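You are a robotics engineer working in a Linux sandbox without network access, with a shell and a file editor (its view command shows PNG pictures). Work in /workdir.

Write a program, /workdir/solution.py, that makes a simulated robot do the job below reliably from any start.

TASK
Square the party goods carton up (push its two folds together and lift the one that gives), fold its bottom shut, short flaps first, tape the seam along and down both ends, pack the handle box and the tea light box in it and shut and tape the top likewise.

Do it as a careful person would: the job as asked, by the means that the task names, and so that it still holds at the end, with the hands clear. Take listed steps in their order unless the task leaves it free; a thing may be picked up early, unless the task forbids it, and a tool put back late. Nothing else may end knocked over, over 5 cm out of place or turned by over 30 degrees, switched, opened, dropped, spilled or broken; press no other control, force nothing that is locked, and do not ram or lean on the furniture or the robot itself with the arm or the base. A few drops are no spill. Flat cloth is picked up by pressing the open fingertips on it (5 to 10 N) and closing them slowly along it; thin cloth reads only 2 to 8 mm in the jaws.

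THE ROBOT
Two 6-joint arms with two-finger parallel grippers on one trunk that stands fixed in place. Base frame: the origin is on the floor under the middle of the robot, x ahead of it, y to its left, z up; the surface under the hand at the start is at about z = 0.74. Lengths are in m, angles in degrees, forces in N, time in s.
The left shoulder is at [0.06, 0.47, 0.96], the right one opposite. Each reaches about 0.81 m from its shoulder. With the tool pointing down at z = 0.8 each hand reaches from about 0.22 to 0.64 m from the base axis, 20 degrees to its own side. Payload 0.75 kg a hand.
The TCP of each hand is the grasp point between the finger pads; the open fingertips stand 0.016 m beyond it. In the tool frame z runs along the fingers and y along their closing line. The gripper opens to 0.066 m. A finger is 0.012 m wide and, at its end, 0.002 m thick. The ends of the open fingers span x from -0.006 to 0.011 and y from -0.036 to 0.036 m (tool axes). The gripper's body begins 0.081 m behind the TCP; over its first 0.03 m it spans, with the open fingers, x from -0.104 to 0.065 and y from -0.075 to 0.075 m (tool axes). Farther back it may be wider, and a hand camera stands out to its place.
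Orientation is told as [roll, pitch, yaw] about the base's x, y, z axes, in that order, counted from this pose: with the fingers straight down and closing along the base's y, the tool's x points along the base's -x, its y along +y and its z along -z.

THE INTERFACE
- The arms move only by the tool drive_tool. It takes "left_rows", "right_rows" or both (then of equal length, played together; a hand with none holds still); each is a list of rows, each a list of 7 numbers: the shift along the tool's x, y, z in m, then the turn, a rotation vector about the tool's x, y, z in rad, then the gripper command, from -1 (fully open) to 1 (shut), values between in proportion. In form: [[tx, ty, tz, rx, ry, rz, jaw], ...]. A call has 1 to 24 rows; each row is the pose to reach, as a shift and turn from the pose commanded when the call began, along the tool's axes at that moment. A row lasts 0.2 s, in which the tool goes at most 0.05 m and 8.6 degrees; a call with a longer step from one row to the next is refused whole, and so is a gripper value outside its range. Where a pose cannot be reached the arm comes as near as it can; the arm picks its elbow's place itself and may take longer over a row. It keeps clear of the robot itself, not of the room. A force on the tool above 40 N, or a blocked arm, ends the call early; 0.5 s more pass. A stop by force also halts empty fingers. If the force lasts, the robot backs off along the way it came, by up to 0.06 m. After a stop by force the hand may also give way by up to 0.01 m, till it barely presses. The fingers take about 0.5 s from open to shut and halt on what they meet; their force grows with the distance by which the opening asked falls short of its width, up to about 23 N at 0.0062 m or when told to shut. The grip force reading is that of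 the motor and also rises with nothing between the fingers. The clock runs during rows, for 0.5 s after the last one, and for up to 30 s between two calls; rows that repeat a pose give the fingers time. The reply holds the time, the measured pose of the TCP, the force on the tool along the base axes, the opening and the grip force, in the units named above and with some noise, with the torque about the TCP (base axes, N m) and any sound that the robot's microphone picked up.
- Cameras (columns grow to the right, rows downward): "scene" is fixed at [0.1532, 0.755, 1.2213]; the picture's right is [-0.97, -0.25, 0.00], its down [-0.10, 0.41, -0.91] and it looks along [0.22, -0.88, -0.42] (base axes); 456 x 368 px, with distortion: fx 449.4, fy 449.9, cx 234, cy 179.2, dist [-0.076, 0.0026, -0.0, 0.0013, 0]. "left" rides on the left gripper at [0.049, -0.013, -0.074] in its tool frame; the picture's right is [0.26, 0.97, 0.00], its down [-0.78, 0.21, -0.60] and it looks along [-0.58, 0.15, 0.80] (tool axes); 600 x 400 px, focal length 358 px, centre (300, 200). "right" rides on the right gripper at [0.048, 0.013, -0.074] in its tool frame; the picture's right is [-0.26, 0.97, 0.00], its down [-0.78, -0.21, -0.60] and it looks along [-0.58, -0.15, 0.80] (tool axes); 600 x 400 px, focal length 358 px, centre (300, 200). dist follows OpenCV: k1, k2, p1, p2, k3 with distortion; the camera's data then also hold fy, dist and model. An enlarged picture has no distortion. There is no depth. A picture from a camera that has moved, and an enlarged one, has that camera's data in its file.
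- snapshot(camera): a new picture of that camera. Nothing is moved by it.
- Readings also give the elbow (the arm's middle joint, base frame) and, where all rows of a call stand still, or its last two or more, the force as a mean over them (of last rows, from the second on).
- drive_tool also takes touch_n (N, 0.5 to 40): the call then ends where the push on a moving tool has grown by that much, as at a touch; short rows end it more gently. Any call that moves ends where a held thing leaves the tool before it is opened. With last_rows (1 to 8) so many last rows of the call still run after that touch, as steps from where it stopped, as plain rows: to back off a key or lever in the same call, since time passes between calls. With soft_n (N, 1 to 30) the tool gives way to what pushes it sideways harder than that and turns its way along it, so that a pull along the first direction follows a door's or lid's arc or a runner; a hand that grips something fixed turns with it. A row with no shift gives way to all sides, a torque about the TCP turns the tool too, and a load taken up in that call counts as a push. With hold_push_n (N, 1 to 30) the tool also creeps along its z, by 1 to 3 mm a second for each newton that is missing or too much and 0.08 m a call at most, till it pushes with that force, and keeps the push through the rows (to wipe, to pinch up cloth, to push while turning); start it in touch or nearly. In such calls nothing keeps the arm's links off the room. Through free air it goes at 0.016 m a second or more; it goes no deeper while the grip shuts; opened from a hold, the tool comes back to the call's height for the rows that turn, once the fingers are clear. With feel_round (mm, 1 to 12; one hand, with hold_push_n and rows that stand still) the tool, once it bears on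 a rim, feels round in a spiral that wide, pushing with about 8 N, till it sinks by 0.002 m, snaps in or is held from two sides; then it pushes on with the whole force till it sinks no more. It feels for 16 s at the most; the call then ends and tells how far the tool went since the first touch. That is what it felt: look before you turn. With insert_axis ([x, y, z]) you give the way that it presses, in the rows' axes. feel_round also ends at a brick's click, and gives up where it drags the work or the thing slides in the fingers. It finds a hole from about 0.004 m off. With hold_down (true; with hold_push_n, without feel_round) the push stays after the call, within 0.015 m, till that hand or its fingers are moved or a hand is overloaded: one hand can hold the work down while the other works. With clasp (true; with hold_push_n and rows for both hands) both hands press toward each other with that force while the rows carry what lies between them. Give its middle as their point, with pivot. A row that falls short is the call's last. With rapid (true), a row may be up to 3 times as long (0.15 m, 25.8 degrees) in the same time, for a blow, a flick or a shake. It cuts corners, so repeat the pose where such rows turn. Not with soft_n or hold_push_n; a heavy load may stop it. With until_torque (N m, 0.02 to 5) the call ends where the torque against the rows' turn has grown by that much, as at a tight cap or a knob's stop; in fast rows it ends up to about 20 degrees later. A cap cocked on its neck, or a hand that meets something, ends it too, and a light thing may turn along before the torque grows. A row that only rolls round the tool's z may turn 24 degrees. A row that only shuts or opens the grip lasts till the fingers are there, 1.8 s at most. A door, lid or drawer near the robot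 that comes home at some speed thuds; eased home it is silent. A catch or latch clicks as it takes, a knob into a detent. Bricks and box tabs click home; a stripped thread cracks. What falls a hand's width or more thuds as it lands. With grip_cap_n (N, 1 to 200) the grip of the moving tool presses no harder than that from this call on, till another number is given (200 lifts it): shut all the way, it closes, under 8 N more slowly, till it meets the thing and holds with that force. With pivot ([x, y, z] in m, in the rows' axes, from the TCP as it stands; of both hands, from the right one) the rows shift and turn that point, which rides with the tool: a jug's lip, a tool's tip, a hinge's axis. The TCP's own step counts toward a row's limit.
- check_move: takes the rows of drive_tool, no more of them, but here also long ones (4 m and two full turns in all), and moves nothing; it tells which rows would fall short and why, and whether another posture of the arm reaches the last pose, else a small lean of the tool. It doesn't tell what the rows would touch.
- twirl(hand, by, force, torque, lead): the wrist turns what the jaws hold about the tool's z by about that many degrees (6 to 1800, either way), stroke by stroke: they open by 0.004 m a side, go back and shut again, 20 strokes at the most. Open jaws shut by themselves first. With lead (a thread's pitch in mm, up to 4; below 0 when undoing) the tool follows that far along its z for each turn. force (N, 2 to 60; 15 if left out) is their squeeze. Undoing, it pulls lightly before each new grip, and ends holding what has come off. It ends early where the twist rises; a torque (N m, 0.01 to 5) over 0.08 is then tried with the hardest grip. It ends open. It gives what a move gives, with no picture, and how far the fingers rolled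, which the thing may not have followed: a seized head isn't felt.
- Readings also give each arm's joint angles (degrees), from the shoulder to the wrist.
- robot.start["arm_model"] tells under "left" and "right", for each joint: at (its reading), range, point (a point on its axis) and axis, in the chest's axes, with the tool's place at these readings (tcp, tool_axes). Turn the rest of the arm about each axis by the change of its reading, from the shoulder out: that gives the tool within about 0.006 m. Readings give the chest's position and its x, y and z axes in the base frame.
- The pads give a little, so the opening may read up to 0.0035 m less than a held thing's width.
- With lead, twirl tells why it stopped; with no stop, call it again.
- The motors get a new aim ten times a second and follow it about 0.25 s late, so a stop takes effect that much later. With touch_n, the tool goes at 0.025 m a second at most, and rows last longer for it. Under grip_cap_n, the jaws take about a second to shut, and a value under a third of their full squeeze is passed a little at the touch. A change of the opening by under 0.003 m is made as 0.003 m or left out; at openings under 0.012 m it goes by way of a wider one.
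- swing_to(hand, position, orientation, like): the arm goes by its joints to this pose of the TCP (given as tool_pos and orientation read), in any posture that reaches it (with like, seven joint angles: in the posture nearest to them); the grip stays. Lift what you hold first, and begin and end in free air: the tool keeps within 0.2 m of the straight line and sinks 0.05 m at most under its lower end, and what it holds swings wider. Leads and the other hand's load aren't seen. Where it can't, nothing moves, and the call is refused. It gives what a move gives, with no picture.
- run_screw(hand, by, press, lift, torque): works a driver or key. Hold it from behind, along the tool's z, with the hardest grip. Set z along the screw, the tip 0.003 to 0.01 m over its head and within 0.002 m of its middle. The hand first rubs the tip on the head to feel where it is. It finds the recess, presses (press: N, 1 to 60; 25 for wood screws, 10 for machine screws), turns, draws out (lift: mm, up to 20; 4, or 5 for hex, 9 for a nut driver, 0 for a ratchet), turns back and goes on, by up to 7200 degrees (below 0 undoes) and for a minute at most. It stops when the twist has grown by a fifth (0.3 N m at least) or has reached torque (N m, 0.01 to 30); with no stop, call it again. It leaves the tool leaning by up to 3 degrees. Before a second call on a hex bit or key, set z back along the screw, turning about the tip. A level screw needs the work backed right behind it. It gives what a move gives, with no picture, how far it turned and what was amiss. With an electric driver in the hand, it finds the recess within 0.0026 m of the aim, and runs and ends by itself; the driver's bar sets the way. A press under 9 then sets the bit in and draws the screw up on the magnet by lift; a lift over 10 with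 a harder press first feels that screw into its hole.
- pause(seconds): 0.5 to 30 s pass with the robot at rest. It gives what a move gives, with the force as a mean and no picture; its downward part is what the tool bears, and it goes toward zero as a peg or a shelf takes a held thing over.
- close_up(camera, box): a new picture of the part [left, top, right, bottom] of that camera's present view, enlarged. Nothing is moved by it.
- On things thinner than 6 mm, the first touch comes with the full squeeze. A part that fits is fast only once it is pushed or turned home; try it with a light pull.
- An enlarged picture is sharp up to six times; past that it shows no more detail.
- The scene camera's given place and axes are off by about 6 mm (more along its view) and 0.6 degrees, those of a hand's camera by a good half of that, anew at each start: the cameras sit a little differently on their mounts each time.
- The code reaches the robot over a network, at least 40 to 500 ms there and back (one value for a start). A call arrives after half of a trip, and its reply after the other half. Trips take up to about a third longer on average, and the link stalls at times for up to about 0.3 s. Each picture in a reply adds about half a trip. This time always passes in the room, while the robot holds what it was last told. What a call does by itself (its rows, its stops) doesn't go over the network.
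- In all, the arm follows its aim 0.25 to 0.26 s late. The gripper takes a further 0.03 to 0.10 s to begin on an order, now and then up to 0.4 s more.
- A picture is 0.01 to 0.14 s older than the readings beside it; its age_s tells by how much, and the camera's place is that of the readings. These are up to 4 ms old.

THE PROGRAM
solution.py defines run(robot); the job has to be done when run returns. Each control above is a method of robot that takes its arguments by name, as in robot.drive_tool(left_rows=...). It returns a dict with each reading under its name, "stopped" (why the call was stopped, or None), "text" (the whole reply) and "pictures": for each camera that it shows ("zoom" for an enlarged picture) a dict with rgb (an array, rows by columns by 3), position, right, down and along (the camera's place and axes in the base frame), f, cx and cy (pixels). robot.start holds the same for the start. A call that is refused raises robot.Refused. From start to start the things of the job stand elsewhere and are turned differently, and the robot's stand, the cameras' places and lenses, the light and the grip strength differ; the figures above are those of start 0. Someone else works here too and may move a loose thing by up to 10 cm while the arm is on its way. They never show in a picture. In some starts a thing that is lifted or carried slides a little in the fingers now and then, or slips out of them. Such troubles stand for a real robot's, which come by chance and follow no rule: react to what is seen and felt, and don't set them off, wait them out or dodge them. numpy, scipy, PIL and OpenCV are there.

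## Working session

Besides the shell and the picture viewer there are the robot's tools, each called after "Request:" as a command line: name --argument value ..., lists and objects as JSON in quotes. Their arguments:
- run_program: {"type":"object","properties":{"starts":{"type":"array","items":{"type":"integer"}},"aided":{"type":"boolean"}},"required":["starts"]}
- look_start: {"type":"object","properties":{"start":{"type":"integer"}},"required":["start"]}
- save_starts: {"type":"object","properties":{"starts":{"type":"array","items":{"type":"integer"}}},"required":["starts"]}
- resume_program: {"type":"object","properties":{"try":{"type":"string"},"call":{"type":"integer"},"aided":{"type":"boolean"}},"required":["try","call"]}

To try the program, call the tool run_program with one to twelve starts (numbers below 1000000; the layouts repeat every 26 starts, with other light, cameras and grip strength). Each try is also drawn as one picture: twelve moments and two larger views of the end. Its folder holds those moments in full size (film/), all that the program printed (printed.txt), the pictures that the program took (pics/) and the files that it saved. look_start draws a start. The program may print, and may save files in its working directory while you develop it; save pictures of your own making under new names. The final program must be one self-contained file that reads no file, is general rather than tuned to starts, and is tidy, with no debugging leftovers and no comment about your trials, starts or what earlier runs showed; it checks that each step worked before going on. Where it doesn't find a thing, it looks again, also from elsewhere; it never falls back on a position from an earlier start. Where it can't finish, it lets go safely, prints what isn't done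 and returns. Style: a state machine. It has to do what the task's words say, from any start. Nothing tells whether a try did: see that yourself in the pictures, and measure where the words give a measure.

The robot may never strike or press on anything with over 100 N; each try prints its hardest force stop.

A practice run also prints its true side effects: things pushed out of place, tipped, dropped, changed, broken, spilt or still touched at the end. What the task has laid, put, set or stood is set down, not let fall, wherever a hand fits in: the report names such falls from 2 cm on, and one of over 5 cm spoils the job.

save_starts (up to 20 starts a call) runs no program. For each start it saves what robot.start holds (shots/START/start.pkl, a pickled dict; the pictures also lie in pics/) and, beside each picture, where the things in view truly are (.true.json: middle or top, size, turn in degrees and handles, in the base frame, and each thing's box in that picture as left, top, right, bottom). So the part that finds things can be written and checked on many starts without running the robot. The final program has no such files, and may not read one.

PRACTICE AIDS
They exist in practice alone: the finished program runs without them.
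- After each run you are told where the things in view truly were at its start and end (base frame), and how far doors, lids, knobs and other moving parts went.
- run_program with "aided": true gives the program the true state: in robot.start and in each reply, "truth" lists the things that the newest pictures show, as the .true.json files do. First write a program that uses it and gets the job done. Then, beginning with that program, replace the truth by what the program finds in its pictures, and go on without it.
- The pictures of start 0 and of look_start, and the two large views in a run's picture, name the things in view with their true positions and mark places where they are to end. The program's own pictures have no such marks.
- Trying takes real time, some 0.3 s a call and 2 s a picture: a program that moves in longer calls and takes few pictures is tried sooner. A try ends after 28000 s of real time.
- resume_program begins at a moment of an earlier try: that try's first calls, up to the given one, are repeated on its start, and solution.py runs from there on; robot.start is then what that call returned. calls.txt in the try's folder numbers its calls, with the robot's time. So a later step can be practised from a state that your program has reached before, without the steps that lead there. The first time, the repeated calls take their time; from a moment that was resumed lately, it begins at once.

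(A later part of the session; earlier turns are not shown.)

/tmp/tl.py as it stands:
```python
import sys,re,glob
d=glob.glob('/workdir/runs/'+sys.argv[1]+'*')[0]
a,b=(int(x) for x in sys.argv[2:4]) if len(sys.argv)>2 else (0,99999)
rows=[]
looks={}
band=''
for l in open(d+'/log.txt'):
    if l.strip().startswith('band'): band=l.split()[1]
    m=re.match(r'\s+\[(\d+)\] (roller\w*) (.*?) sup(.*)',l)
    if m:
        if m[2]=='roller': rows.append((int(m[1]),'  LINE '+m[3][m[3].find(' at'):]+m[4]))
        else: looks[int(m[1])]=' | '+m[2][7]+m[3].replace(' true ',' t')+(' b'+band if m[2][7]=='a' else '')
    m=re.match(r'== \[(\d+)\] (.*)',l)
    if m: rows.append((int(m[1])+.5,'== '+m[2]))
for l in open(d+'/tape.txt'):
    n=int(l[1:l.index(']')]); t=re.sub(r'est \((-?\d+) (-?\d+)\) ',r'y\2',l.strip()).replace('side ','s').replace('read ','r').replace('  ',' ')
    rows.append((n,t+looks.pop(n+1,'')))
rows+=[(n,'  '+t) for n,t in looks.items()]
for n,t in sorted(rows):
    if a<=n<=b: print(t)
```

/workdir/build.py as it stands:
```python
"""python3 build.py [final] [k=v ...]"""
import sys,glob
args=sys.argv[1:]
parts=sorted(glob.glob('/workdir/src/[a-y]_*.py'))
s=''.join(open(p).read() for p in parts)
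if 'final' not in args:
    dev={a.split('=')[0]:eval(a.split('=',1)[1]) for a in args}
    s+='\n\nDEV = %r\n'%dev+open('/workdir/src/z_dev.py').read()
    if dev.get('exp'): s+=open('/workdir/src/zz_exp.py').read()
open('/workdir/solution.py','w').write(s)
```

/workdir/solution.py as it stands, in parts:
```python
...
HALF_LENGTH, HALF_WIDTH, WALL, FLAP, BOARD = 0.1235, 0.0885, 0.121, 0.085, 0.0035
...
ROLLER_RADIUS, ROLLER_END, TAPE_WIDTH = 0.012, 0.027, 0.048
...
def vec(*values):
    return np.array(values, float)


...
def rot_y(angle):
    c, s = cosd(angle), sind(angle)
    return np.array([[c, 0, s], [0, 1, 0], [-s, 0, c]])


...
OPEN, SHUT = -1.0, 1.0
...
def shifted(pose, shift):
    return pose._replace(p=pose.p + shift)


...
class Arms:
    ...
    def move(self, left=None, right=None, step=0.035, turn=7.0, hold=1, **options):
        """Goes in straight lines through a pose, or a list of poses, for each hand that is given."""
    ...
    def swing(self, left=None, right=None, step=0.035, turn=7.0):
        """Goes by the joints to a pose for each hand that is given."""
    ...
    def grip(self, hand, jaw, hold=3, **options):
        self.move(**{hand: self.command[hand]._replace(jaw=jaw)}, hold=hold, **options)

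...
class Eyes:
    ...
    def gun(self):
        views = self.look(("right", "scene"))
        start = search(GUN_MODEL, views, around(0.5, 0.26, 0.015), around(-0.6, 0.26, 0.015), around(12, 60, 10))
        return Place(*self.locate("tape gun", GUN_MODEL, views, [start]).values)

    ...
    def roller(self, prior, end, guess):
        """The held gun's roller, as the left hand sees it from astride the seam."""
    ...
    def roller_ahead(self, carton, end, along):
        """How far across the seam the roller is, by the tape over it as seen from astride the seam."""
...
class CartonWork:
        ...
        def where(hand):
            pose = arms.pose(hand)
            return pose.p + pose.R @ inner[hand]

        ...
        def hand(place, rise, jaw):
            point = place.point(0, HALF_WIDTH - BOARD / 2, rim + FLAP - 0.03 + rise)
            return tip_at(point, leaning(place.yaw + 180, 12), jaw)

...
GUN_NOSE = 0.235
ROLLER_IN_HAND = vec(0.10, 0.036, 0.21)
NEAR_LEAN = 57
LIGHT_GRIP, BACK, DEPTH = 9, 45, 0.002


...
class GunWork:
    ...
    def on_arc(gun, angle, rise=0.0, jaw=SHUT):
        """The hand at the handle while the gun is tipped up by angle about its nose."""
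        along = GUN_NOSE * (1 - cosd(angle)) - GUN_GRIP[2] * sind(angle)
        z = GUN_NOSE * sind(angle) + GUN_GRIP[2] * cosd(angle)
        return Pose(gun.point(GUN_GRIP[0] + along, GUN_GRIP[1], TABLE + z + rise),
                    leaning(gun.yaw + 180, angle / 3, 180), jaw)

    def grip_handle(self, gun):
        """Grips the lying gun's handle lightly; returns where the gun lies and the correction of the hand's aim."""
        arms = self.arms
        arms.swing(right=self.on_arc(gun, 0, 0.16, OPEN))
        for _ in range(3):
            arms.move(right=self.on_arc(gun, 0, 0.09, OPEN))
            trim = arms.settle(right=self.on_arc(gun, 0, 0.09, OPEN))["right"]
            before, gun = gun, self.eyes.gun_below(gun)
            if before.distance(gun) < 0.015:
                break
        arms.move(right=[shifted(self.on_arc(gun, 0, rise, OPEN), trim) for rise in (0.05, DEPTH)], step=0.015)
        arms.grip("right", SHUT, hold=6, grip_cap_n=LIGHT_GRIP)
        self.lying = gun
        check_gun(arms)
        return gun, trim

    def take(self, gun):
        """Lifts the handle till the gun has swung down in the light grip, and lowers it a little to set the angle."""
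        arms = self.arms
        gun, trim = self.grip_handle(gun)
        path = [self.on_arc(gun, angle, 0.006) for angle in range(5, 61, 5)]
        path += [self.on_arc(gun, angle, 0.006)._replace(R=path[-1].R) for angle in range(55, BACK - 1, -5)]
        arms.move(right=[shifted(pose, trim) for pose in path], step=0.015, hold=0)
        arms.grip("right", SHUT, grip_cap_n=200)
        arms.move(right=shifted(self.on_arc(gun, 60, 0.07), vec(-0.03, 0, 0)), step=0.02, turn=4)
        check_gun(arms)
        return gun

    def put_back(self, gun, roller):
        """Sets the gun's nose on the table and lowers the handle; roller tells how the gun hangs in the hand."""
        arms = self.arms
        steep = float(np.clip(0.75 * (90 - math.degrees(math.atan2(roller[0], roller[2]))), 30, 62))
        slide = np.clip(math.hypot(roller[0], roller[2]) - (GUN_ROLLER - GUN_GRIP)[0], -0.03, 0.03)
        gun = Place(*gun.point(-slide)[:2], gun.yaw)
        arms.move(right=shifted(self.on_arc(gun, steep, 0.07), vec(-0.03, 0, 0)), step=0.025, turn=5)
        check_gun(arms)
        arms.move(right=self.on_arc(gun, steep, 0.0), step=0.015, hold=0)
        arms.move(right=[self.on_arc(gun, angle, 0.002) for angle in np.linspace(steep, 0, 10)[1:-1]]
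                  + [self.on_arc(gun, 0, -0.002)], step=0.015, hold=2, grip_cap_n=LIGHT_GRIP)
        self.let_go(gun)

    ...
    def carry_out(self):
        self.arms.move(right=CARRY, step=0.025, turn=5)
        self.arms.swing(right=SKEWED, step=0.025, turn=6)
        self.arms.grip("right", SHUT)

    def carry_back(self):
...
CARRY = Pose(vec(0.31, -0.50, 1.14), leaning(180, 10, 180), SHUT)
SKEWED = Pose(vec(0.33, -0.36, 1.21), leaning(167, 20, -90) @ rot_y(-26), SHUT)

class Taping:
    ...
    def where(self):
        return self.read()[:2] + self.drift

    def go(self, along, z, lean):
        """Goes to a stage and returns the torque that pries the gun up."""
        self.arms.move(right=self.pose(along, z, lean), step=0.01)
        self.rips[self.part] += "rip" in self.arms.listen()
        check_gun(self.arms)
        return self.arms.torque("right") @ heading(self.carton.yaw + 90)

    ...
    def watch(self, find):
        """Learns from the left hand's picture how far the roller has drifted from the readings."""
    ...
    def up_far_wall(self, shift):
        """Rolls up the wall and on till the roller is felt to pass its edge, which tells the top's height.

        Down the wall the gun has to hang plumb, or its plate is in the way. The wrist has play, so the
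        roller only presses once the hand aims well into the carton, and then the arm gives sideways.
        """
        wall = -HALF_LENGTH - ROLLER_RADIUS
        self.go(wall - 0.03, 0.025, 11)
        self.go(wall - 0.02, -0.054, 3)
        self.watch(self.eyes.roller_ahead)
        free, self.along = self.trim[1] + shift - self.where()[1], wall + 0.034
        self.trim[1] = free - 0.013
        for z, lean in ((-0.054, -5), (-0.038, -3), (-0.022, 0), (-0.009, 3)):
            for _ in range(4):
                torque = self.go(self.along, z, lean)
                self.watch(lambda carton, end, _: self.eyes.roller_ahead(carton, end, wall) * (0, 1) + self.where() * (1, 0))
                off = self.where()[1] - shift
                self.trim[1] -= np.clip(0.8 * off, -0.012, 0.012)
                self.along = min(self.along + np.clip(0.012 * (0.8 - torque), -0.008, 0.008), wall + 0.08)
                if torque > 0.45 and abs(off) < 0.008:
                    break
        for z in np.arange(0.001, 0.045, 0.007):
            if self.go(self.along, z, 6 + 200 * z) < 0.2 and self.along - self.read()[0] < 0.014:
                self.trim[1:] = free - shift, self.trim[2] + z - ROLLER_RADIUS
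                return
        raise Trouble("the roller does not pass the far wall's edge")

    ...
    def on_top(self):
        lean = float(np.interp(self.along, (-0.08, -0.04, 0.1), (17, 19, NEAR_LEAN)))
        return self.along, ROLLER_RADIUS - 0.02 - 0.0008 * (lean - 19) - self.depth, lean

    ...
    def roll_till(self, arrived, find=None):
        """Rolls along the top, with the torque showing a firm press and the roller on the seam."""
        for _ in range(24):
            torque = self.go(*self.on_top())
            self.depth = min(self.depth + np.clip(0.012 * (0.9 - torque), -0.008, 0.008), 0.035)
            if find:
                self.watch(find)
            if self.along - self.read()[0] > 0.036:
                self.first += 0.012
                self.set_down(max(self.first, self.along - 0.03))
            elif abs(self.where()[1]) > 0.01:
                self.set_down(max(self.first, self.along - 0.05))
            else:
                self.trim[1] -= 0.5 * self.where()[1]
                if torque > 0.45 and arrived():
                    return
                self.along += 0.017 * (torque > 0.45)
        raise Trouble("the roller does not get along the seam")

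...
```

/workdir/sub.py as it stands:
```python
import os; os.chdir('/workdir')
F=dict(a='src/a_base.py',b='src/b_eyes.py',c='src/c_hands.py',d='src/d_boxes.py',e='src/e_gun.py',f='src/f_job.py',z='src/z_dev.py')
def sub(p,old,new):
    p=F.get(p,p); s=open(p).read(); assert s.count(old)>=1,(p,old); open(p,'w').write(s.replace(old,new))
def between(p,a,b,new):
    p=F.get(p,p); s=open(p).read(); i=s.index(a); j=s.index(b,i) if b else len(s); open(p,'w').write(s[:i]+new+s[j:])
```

Request:
run_program --starts '[2,14,17]' --aided true

```text
start 2: the program ran to its end; ended at 205 s after 84 calls; force stops 0; side effects: none; picture: runs/125_start2/film.png
truly, at the start (base frame, m): party goods carton middle [0.436, -0.219, 0.742], turned -75.0 degrees; handle box middle [0.358, 0.029, 0.759], turned -85.0 degrees; party goods carton inside top [0.383, -0.233, 0.828], turned -75.0 degrees; tea light box middle [0.5, 0.042, 0.758], turned -49.0 degrees; party goods carton back bottom flap middle [0.379, -0.41, 0.752], turned to 0.0 degrees (shut 90.0, open 0.0); party goods carton back wall middle [0.479, -0.384, 0.752], turned to 178.0 degrees (shut 90.0, open 0.0); party goods carton front bottom flap middle [0.335, -0.246, 0.742], turned to 0.0 degrees (shut 90.0, open 0.0); party goods carton left bottom flap middle [0.33, -0.211, 0.749], turned to 0.0 degrees (shut 90.0, open 0.0); party goods carton left wall middle [0.427, -0.185, 0.749], turned to 2.0 degrees (shut 90.0, open 0.0); party goods carton back top flap middle [0.579, -0.357, 0.752], turned to 0.0 degrees (shut 90.0, open 0.0); party goods carton front top flap middle [0.536, -0.193, 0.742], turned to 0.0 degrees (shut 90.0, open 0.0); party goods carton left top flap middle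 [0.523, -0.16, 0.749], turned to 0.0 degrees (shut 90.0, open 0.0); blue tape gun middle [0.578, -0.618, 0.769], turned 28.0 degrees
truly, at the end (base frame, m): party goods carton middle [0.436, -0.219, 0.742], turned -75.0 degrees; handle box middle [0.358, 0.029, 0.759], turned -85.0 degrees; party goods carton inside top [0.383, -0.233, 0.828], turned -75.0 degrees; tea light box middle [0.5, 0.042, 0.758], turned -49.0 degrees; blue tape gun middle [0.558, -0.625, 0.769], turned 26.0 degrees; party goods carton right bottom flap middle [0.391, -0.443, 0.745], turned to -0.0 degrees (shut 90.0, open 0.0); party goods carton right wall middle [0.488, -0.418, 0.745], turned to 2.0 degrees (shut 90.0, open 0.0); party goods carton back bottom flap middle [0.379, -0.41, 0.752], turned to 0.0 degrees (shut 90.0, open 0.0); party goods carton back wall middle [0.479, -0.384, 0.752], turned to 178.0 degrees (shut 90.0, open 0.0); party goods carton back top flap middle [0.579, -0.357, 0.752], turned to 0.0 degrees (shut 90.0, open 0.0); party goods carton left wall middle [0.427, -0.185, 0.749], turned to 2.0 degrees (shut 90.0, open 0.0); party goods carton left bottom flap middle [0.33, -0.211, 0.749], turned to 0.0 degrees (shut 90.0, open 0.0); party goods carton left top flap middle [0.523, -0.16, 0.749], turned to 0.0 degrees (shut 90.0, open 0.0); party goods carton front bottom flap middle [0.335, -0.246, 0.742], turned to 0.0 degrees (shut 90.0, open 0.0); party goods carton front top flap middle [0.536, -0.193, 0.742], turned to 0.0 degrees (shut 90.0, open 0.0)
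truly, parts that move: party goods carton back bottom flap turns from 90 (shut) to 0 (open) degrees: 0 at the start, 0 to 0 on the way, 0 at the end; party goods carton back wall turns from 90 (shut) to 0 (open) degrees: 178 at the start, 178 to 178 on the way, 178 at the end; party goods carton front bottom flap turns from 90 (shut) to 0 (open) degrees: 0 at the start, 0 to 0 on the way, 0 at the end; party goods carton left bottom flap turns from 90 (shut) to 0 (open) degrees: 0 at the start, 0 to 0 on the way, 0 at the end; party goods carton left wall turns from 90 (shut) to 0 (open) degrees: 2 at the start, 2 to 2 on the way, 2 at the end; party goods carton back top flap turns from 90 (shut) to 0 (open) degrees: 0 at the start, 0 to 0 on the way, 0 at the end; party goods carton front top flap turns from 90 (shut) to 0 (open) degrees: 0 at the start, 0 to 0 on the way, 0 at the end; party goods carton left top flap turns from 90 (shut) to 0 (open) degrees: 0 at the start, 0 to 0 on the way, 0 at the end

start 14: the program ran to its end; ended at 236 s after 89 calls; force stops 0; side effects: none; picture: runs/125_start14/film.png
truly, at the start (base frame, m): party goods carton middle [0.442, -0.072, 0.742], turned -72.0 degrees; handle box middle [0.407, 0.299, 0.759], turned 96.0 degrees; party goods carton inside top [0.39, -0.089, 0.828], turned -72.0 degrees; tea light box middle [0.561, 0.269, 0.758], turned 33.0 degrees; party goods carton left bottom flap middle [0.336, -0.07, 0.749], turned to 0.0 degrees (shut 90.0, open 0.0); party goods carton front bottom flap middle [0.343, -0.104, 0.742], turned to 0.0 degrees (shut 90.0, open 0.0); party goods carton left wall middle [0.431, -0.039, 0.749], turned to 2.0 degrees (shut 90.0, open 0.0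); party goods carton back bottom flap middle [0.396, -0.266, 0.752], turned to 0.0 degrees (shut 90.0, open 0.0); party goods carton back wall middle [0.495, -0.234, 0.752], turned to 178.0 degrees (shut 90.0, open 0.0); party goods carton left top flap middle [0.526, -0.008, 0.749], turned to 0.0 degrees (shut 90.0, open 0.0); party goods carton front top flap middle [0.541, -0.04, 0.742], turned to 0.0 degrees (shut 90.0, open 0.0); party goods carton back top flap middle [0.594, -0.201, 0.752], turned to -0.0 degrees (shut 90.0, open 0.0)
truly, at the end (base frame, m): party goods carton middle [0.442, -0.072, 0.742], turned -72.0 degrees; handle box middle [0.407, 0.299, 0.759], turned 96.0 degrees; party goods carton inside top [0.39, -0.089, 0.828], turned -72.0 degrees; tea light box middle [0.561, 0.269, 0.758], turned 33.0 degrees; blue tape gun middle [0.57, -0.522, 0.769], turned 23.0 degrees; party goods carton right bottom flap middle [0.411, -0.298, 0.745], turned to -0.0 degrees (shut 90.0, open 0.0); party goods carton back bottom flap middle [0.396, -0.266, 0.752], turned to 0.0 degrees (shut 90.0, open 0.0); party goods carton back wall middle [0.495, -0.234, 0.752], turned to 178.0 degrees (shut 90.0, open 0.0); party goods carton back top flap middle [0.594, -0.201, 0.752], turned to -0.0 degrees (shut 90.0, open 0.0); party goods carton left wall middle [0.431, -0.039, 0.749], turned to 2.0 degrees (shut 90.0, open 0.0); party goods carton left bottom flap middle [0.336, -0.07, 0.749], turned to 0.0 degrees (shut 90.0, open 0.0); party goods carton left top flap middle [0.526, -0.008, 0.749], turned to 0.0 degrees (shut 90.0, open 0.0); party goods carton front bottom flap middle [0.343, -0.104, 0.742], turned to 0.0 degrees (shut 90.0, open 0.0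)
truly, parts that move: party goods carton left bottom flap turns from 90 (shut) to 0 (open) degrees: 0 at the start, 0 to 0 on the way, 0 at the end; party goods carton front bottom flap turns from 90 (shut) to 0 (open) degrees: 0 at the start, 0 to 0 on the way, 0 at the end; party goods carton left wall turns from 90 (shut) to 0 (open) degrees: 2 at the start, 2 to 2 on the way, 2 at the end; party goods carton back bottom flap turns from 90 (shut) to 0 (open) degrees: 0 at the start, 0 to 0 on the way, 0 at the end; party goods carton back wall turns from 90 (shut) to 0 (open) degrees: 178 at the start, 178 to 178 on the way, 178 at the end; party goods carton left top flap turns from 90 (shut) to 0 (open) degrees: 0 at the start, 0 to 0 on the way, 0 at the end; party goods carton front top flap turns from 90 (shut) to 0 (open) degrees: 0 at the start, 0 to 0 on the way, 0 at the end; party goods carton back top flap turns from 90 (shut) to 0 (open) degrees: -0 at the start, -0 to -0 on the way, -0 at the end

start 17: the program ran to its end; ended at 216 s after 85 calls; force stops 0; side effects: none; picture: runs/125_start17/film.png
truly, at the start (base frame, m): party goods carton middle [0.404, -0.048, 0.742], turned -80.0 degrees; handle box middle [0.32, 0.164, 0.759], turned 39.0 degrees; party goods carton inside top [0.35, -0.057, 0.828], turned -80.0 degrees; tea light box middle [0.522, 0.239, 0.758], turned -4.0 degrees; party goods carton back bottom flap middle [0.33, -0.233, 0.752], turned to 0.0 degrees (shut 90.0, open 0.0); party goods carton front bottom flap middle [0.302, -0.065, 0.742], turned to 0.0 degrees (shut 90.0, open 0.0); party goods carton left bottom flap middle [0.3, -0.03, 0.749], turned to 0.0 degrees (shut 90.0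, open 0.0); party goods carton back wall middle [0.433, -0.216, 0.752], turned to 178.0 degrees (shut 90.0, open 0.0); party goods carton left wall middle [0.398, -0.014, 0.749], turned to 2.0 degrees (shut 90.0, open 0.0); party goods carton back top flap middle [0.535, -0.198, 0.752], turned to 0.0 degrees (shut 90.0, open 0.0); party goods carton front top flap middle [0.507, -0.031, 0.742], turned to 0.0 degrees (shut 90.0, open 0.0); party goods carton left top flap middle [0.497, 0.003, 0.749], turned to 0.0 degrees (shut 90.0, open 0.0); blue tape gun middle [0.404, -0.501, 0.769], turned 10.0 degrees
truly, at the end (base frame, m): party goods carton middle [0.404, -0.048, 0.742], turned -80.0 degrees; handle box middle [0.32, 0.164, 0.759], turned 39.0 degrees; party goods carton inside top [0.35, -0.057, 0.828], turned -80.0 degrees; tea light box middle [0.522, 0.239, 0.758], turned -4.0 degrees; blue tape gun middle [0.386, -0.492, 0.769], turned 15.0 degrees; party goods carton back bottom flap middle [0.33, -0.233, 0.752], turned to 0.0 degrees (shut 90.0, open 0.0); party goods carton left wall middle [0.398, -0.014, 0.749], turned to 2.0 degrees (shut 90.0, open 0.0); party goods carton left bottom flap middle [0.3, -0.03, 0.749], turned to 0.0 degrees (shut 90.0, open 0.0); party goods carton front bottom flap middle [0.302, -0.065, 0.742], turned to 0.0 degrees (shut 90.0, open 0.0); party goods carton left top flap middle [0.497, 0.003, 0.749], turned to 0.0 degrees (shut 90.0, open 0.0); party goods carton back wall middle [0.433, -0.216, 0.752], turned to 178.0 degrees (shut 90.0, open 0.0); party goods carton front top flap middle [0.507, -0.031, 0.742], turned to 0.0 degrees (shut 90.0, open 0.0); party goods carton back top flap middle [0.535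, -0.198, 0.752], turned to 0.0 degrees (shut 90.0, open 0.0)
truly, parts that move: party goods carton back bottom flap turns from 90 (shut) to 0 (open) degrees: 0 at the start, 0 to 0 on the way, 0 at the end; party goods carton front bottom flap turns from 90 (shut) to 0 (open) degrees: 0 at the start, 0 to 0 on the way, 0 at the end; party goods carton left bottom flap turns from 90 (shut) to 0 (open) degrees: 0 at the start, 0 to 0 on the way, 0 at the end; party goods carton back wall turns from 90 (shut) to 0 (open) degrees: 178 at the start, 178 to 178 on the way, 178 at the end; party goods carton left wall turns from 90 (shut) to 0 (open) degrees: 2 at the start, 2 to 2 on the way, 2 at the end; party goods carton back top flap turns from 90 (shut) to 0 (open) degrees: 0 at the start, 0 to 0 on the way, 0 at the end; party goods carton front top flap turns from 90 (shut) to 0 (open) degrees: 0 at the start, 0 to 0 on the way, 0 at the end; party goods carton left top flap turns from 90 (shut) to 0 (open) degrees: 0 at the start, 0 to 0 on the way, 0 at the end
```

```bash
cd /workdir; for d in runs/125_*; do echo $d; grep skew $d/log.txt | cut -c1-150; done
```

```text
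runs/125_start14
  up skew 22 (22) elev 51 lean 16 roller z 19 (84 38 206) hdl (-4 -3 -10) w22.9 F5 [-6.   1.8 -4.9]
     hard skew 28 (29) elev 80 lean 36 roller z 235 (108 38 198) hdl (-0 0 -9) w21.7 F32 [-0.2  1.  -7.5]
  up skew 25 (26) elev 49 lean 16 roller z 19 (97 37 202) hdl (-1 -3 -11) w23.4 F6 [-2.4  0.9 -5. ]
     hard skew 27 (29) elev 80 lean 36 roller z 234 (110 38 199) hdl (2 0 -9) w21.7 F32 [ 3.  -0.2 -4.2]
  up skew 24 (22) elev 50 lean 16 roller z 21 (86 35 209) hdl (-10 -2 -5) w22.6 F6 [-4.4  1.4 -5.2]
     hard skew 29 (28) elev 81 lean 36 roller z 234 (107 40 201) hdl (-5 -0 -4) w21.7 F32 [ 3.  -0.8 -3.5]
runs/125_start17
  up skew 22 (23) elev 52 lean 16 roller z 13 (91 26 214) hdl (4 -1 -5) w23.4 F6 [-1.5  0.5 -6.3]
     hard skew 15 (17) elev 71 lean 36 roller z 234 (70 32 225) hdl (9 -0 -2) w21.7 F27 [ 1.6  0.3 -5.2]
  up skew 21 (22) elev 53 lean 16 roller z 13 (86 27 213) hdl (1 -1 -7) w23.4 F6 [-0.8  0.2 -6.4]
     hard skew 15 (17) elev 71 lean 36 roller z 237 (69 32 223) hdl (8 -0 -4) w21.7 F26 [ 1.1  0.3 -6.4]
  up skew 21 (22) elev 53 lean 16 roller z 13 (85 27 213) hdl (1 0 -7) w23.4 F6 [-1.  -0.5 -7.2]
     hard skew 15 (17) elev 71 lean 36 roller z 237 (68 33 223) hdl (7 -0 -4) w21.7 F26 [ 2.5 -1.2 -6. ]
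runs/125_start2
  up skew 26 (28) elev 48 lean 16 roller z 21 (104 36 200) hdl (3 -3 -11) w23.0 F4 [-3.3  1.6 -5.5]
     hard skew 22 (24) elev 77 lean 36 roller z 235 (93 40 208) hdl (5 0 -9) w21.6 F32 [ 0.9 -0.4 -6.8]
  up skew 27 (28) elev 47 lean 16 roller z 23 (105 34 201) hdl (-0 -2 -8) w22.3 F7 [-1.4  0.1 -6.3]
     hard skew 27 (28) elev 81 lean 36 roller z 232 (108 44 201) hdl (1 -0 -6) w21.6 F32 [ 2.   0.4 -6.7]
  up skew 26 (28) elev 47 lean 16 roller z 21 (107 36 201) hdl (3 -3 -9) w22.8 F7 [-0.1  1.  -6.3]
     hard skew 23 (25) elev 78 lean 36 roller z 233 (98 41 208) hdl (6 1 -7) w21.6 F32 [ 0.8  0.6 -6.8]
```

```bash
cd /workdir; python3 - <<'EOF'
from sub import *
sub('e', "for rise in (0.05, DEPTH)], step=0.015)", "for rise in (0.05, 0.002)], step=0.015)")
sub('e', "LIGHT_GRIP, BACK, DEPTH = 9, 45, 0.002\n", "LOOSE_GRIP, LIGHT_GRIP = 5, 10\n")
sub('e', "hold=6, grip_cap_n=LIGHT_GRIP)", "hold=6, grip_cap_n=LOOSE_GRIP)")
sub('e', '''        """Lifts the handle till the gun has swung down in the light grip, and lowers it a little to set the angle."""''',
 '''        """Lifts the handle, so that the gun swings down in the loose grip, and then the whole gun."""''')
sub('e', '''        path = [self.on_arc(gun, angle, 0.006) for angle in range(5, 61, 5)]
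        path += [self.on_arc(gun, angle, 0.006)._replace(R=path[-1].R) for angle in range(55, BACK - 1, -5)]
        arms.move(right=[shifted(pose, trim) for pose in path], step=0.015, hold=0)
''', '''        arms.move(right=[shifted(self.on_arc(gun, angle, 0.006), trim) for angle in range(5, 51, 5)], step=0.015, hold=0)
''')
sub('e', '''        """Sets the gun's nose on the table and lowers the handle; roller tells how the gun hangs in the hand."""
        arms = self.arms
        steep = float(np.clip(0.75 * (90 - math.degrees(math.atan2(roller[0], roller[2]))), 30, 62))
''', '''        """Sets the gun's nose on the table and lowers the handle; roller tells how far the gun hangs out of the hand."""
        arms, steep = self.arms, 58
''')
sub('e', '''        self.arms.move(right=CARRY, step=0.025, turn=5)
        self.arms.swing(right=SKEWED, step=0.025, turn=6)
        self.arms.grip("right", SHUT)
''', '''        """Takes the gun toward the carton and lets it swing plumb under the skewed hand."""
        self.arms.move(right=CARRY, step=0.025, turn=5)
        self.arms.swing(right=SKEWED, step=0.025, turn=6)
        self.arms.grip("right", SHUT, hold=4, grip_cap_n=LIGHT_GRIP)
        self.arms.grip("right", SHUT, grip_cap_n=200)
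''')
sub('e', "@ rot_y(-26), SHUT)", "@ rot_y(-32), SHUT)")
sub('e', "ROLLER_IN_HAND = vec(0.10, 0.036, 0.21)", "ROLLER_IN_HAND = vec(0.088, 0.036, 0.21)")
sub('e', '''                self.watch(lambda carton, end, _: self.eyes.roller_ahead(carton, end, wall) * (0, 1) + self.where() * (1, 0))
''', '''                self.watch(on_wall)
''')
sub('e', '''        wall = -HALF_LENGTH - ROLLER_RADIUS
        self.go(wall - 0.03, 0.025, 11)
''', '''        wall = -HALF_LENGTH - ROLLER_RADIUS

        def on_wall(carton, end, along):
            return vec(along, self.eyes.roller_ahead(carton, end, wall)[1])

        self.go(wall - 0.03, 0.025, 11)
''')
sub('e', '''            torque = self.go(*self.on_top())
            self.depth = min(self.depth + np.clip(0.012 * (0.9 - torque), -0.008, 0.008), 0.035)
''', '''            stage = self.on_top()
            torque = self.go(*stage)
            self.depth = min(self.depth + np.clip(0.012 * (0.6 + 0.004 * stage[2] - torque), -0.006, 0.006), 0.03)
''')
sub('e', '''                if torque > 0.45 and arrived():
                    return
                self.along += 0.017 * (torque > 0.45)
''', '''                if torque > 0.25 and arrived():
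                    return
                self.along += 0.017 * (torque > 0.25)
''')
EOF
python3 build.py troubles=4; python3 -m pyflakes solution.py 2>&1 | head; python3 /tmp/tl.py 120_start7 | head -120 | cut -c1-150 | sed -n 1,75p
```

```text
python3.13: No module named pyflakes
== bottom tape_far_end t=323
  LINE  at (-157 52 988) hand (142 31 177) err (-15 7 0) 0.71 0.94
  LINE  at (-163 -0 968) hand (139 32 178) err (-14 2 -1) 0.75 0.91
[190] (-166 25 11) s-3 r(-164 1 27) y1 T-0.03 w21.8
[191] (-156 -54 3) s-3 r(-153 -2 -48) y-2 T0.01 w21.8 | a(-153 -2) t(-138 -6) b1.36
[193] (-102 -54 -5) s-13 r(-127 3 -50) y2 T1.19 w23.1 rip | a(-136 -1) t(-137 -3) b1.26
[195] (-106 -38 -3) s-13 r(-127 2 -39) y-1 T0.69 w23.1 rip | a(-136 -6) t(-135 -4) b1.16
[197] (-105 -22 0) s-8 r(-127 5 -29) y-3 T0.56 w23.1 | a(-136 -2) t(-139 2) b1.29
[199] (-102 -9 3) s-7 r(-127 8 -13) y1 T0.67 w23.1 rip | a(-136 3) t(-138 4) b1.45
[201] (-100 1 6) s-9 r(-120 2 2) y-3 T0.51 w23.1 rip
[202] (-100 8 8) s-9 r(-103 -6 9) y-11 T-0.04 w21.6 rip
[203] (-118 14 12) s-0 r(-117 -1 10) y-6 T-0.28 w21.8 | a(-117 10) t(-106 6) b1.58
[205] (-118 20 17) s-0 r(-117 1 12) y11 T-0.27 w21.8
[206] (-118 18 17) s-10 r(-113 -5 14) y6 T-0.36 w21.8
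[207] (-106 4 17) s-10 r(-114 -10 12) y0 T0.09 w21.8 rip
[208] (-90 -10 17) s-10 r(-102 -13 8) y-3 T0.42 w22.2 | a(-102 3) t(-102 -1) b1.00
[210] (-90 -16 17) s-12 r(-101 -18 7) y-1 T0.38 w22.2 | a(-101 3) t(-100 -3) b0.93
[212] (-90 -22 17) s-13 r(-101 -20 3) y1 T0.48 w22.9 | a(-101 -1) t(-111 -3) b1.01
[214] (-73 -28 17) s-13 r(-98 -18 1) y1 T1.07 w23.3 | a(-98 -1) t(-109 -0) b1.32
[216] (-56 -26 18) s-12 r(-78 -16 -2) y1 T1.01 w24.2 rip | a(-78 6) t(-96 1) b1.22
== bottom tape_seam t=355
   | o(-94 15) t(-94 4)
[221] (-39 -26 19) s-15 r(-62 -19 -2) y13 T1.03 w24.2 | o(-80 15) t(-81 3)
[223] (-89 20 17) s-15 r(-85 -12 17) y23 T-0.10 w21.8
[224] (-89 18 17) s-30 r(-87 -25 15) y10 T-0.16 w21.8
[225] (-77 4 17) s-30 r(-85 -29 12) y5 T0.13 w21.8 rip
[226] (-61 -23 18) s-30 r(-73 -37 2) y-3 T0.58 w23.3 rip | o(-83 3) t(-85 -2)
[228] (-44 -28 19) s-32 r(-65 -38 -1) y3 T0.95 w24.0 | o(-82 7) t(-82 -3)
[230] (-27 -30 22) s-36 r(-41 -38 -14) y7 T0.62 w25.3 | o(-79 34) t(-70 11)
== bottom recover t=377
== bottom return_gun t=391
== bottom check_gun_home t=414
== bottom check_tape t=419
== bottom turn_for_taping t=426
== bottom fold_long_flaps t=429
== bottom take_gun t=457
== bottom tape_far_end t=505
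  LINE  at (-161 51 982) hand (140 30 183) 0.58 0.94
  LINE  at (-159 -1 968) hand (135 35 181) 0.60 0.86
[294] (-166 25 11) s-5 r(-162 -0 28) y-0 T0.01 w21.8
[295] (-156 -54 3) s-5 r(-152 -2 -45) y-2 T-0.20 w21.8 | a(-152 -2) b1.34
[297] (-102 -54 -5) s-16 r(-121 1 -50) y1 T0.98 w22.9 rip | a(-136 -1) b1.42
[299] (-104 -38 -3) s-15 r(-121 0 -43) y-1 T0.76 w22.9 | a(-136 -4) b1.29
[301] (-103 -22 0) s-12 r(-121 -0 -27) y-4 T0.52 w22.9 | a(-136 -6) b1.41
[303] (-100 -9 3) s-7 r(-122 8 -13) y2 T0.56 w22.9 rip | a(-136 3) b1.48
[305] (-97 1 6) s-10 r(-116 1 2) y-4 T0.39 w22.9 rip
[306] (-97 8 8) s-10 r(-102 -6 10) y-10 T-0.05 w22.7
[307] (-115 14 12) s-3 r(-112 -3 13) y-8 T-0.31 w21.8 | a(-112 -1) b1.58
[309] (-115 20 17) s-3 r(-115 1 14) y3 T-0.28 w21.8
[310] (-115 18 17) s-2 r(-115 1 14) y3 T-0.31 w21.8
[311] (-103 4 17) s-2 r(-112 -0 14) y2 T0.17 w21.8
[312] (-87 -10 17) s-2 r(-99 -5 8) y-3 T0.43 w22.4 | a(-99 3) b1.03
[314] (-87 -16 17) s-4 r(-96 -9 7) y-1 T0.39 w22.7 | a(-96 2) b1.01
[316] (-87 -22 17) s-5 r(-98 -11 3) y0 T0.49 w23.1 | a(-98 -1) b1.08
[318] (-70 -28 17) s-4 r(-93 -8 3) y1 T1.11 w23.3 | a(-93 1) b1.29
[320] (-53 -26 18) s-4 r(-77 -7 2) y2 T1.11 w23.3 | a(-77 2) b1.32
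== bottom tape_seam t=536
   | o(-93 6)
[325] (-36 -25 20) s-6 r(-58 -8 2) y8 T1.10 w23.5 | o(-78 12)
[327] (-86 20 17) s-6 r(-80 -1 20) y18 T-0.15 w21.8
[328] (-86 18 17) s-17 r(-82 -11 19) y9 T-0.27 w21.8
[329] (-74 4 17) s-17 r(-80 -21 18) y-1 T0.10 w21.8
[330] (-58 -21 18) s-17 r(-73 -24 7) y-4 T0.67 w23.3 | o(-93 -7)
[332] (-41 -24 19) s-14 r(-65 -18 6) y-1 T1.23 w23.3 | o(-85 0)
[334] (-24 -24 23) s-14 r(-46 -17 5) y1 T1.08 w23.3 rip | o(-70 4)
[336] (-7 -25 28) s-16 r(-26 -19 1) y2 T1.11 w23.8 rip | o(-55 7) t(-55 -1)
[338] (10 -26 33) s-20 r(-5 -22 -2) y4 T0.79 w23.8 rip | o(-34 6) t(-36 -3)
[340] (27 -31 37) s-22 r(12 -26 -6) y2 T0.83 w23.8 | o(-20 3) t(-21 -5)
[342] (44 -36 42) s-24 r(29 -27 -10) y2 T0.93 w23.8 rip | o(-2 1) t(-3 -7)
[344] (61 -39 46) s-24 r(48 -29 -14) y-1 T1.03 w23.8 rip | o(18 -1) t(17 -10)
[346] (78 -41 51) s-24 r(66 -25 -17) y2 T0.83 w23.8 rip | o(38 4) t(37 -8)
[351] (95 -46 56) s-26 r(82 -24 -21) y5 T1.03 w23.8 rip
[352] (112 -45 57) s-28 r(98 -27 -22) y2 T1.14 w24.0 rip
[353] (129 -42 57) s-29 r(117 -29 -22) y-0 T0.86 w24.0 rip
== bottom tape_near_end t=581
```

```bash
cd /workdir; python3 - <<'EOF'
from sub import *
sub('e', '''            self.depth = min(self.depth + np.clip(0.012 * (0.6 + 0.004 * stage[2] - torque), -0.006, 0.006), 0.03)
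''', '''            self.depth += np.clip(0.012 * (0.6 + 0.004 * stage[2] - torque), -0.006, 0.006)
            self.depth = float(np.clip(self.depth, -0.004, 0.03))
''')
EOF
python3 build.py troubles=4; python3 -c "import solution"
```

```text
(no output)
```

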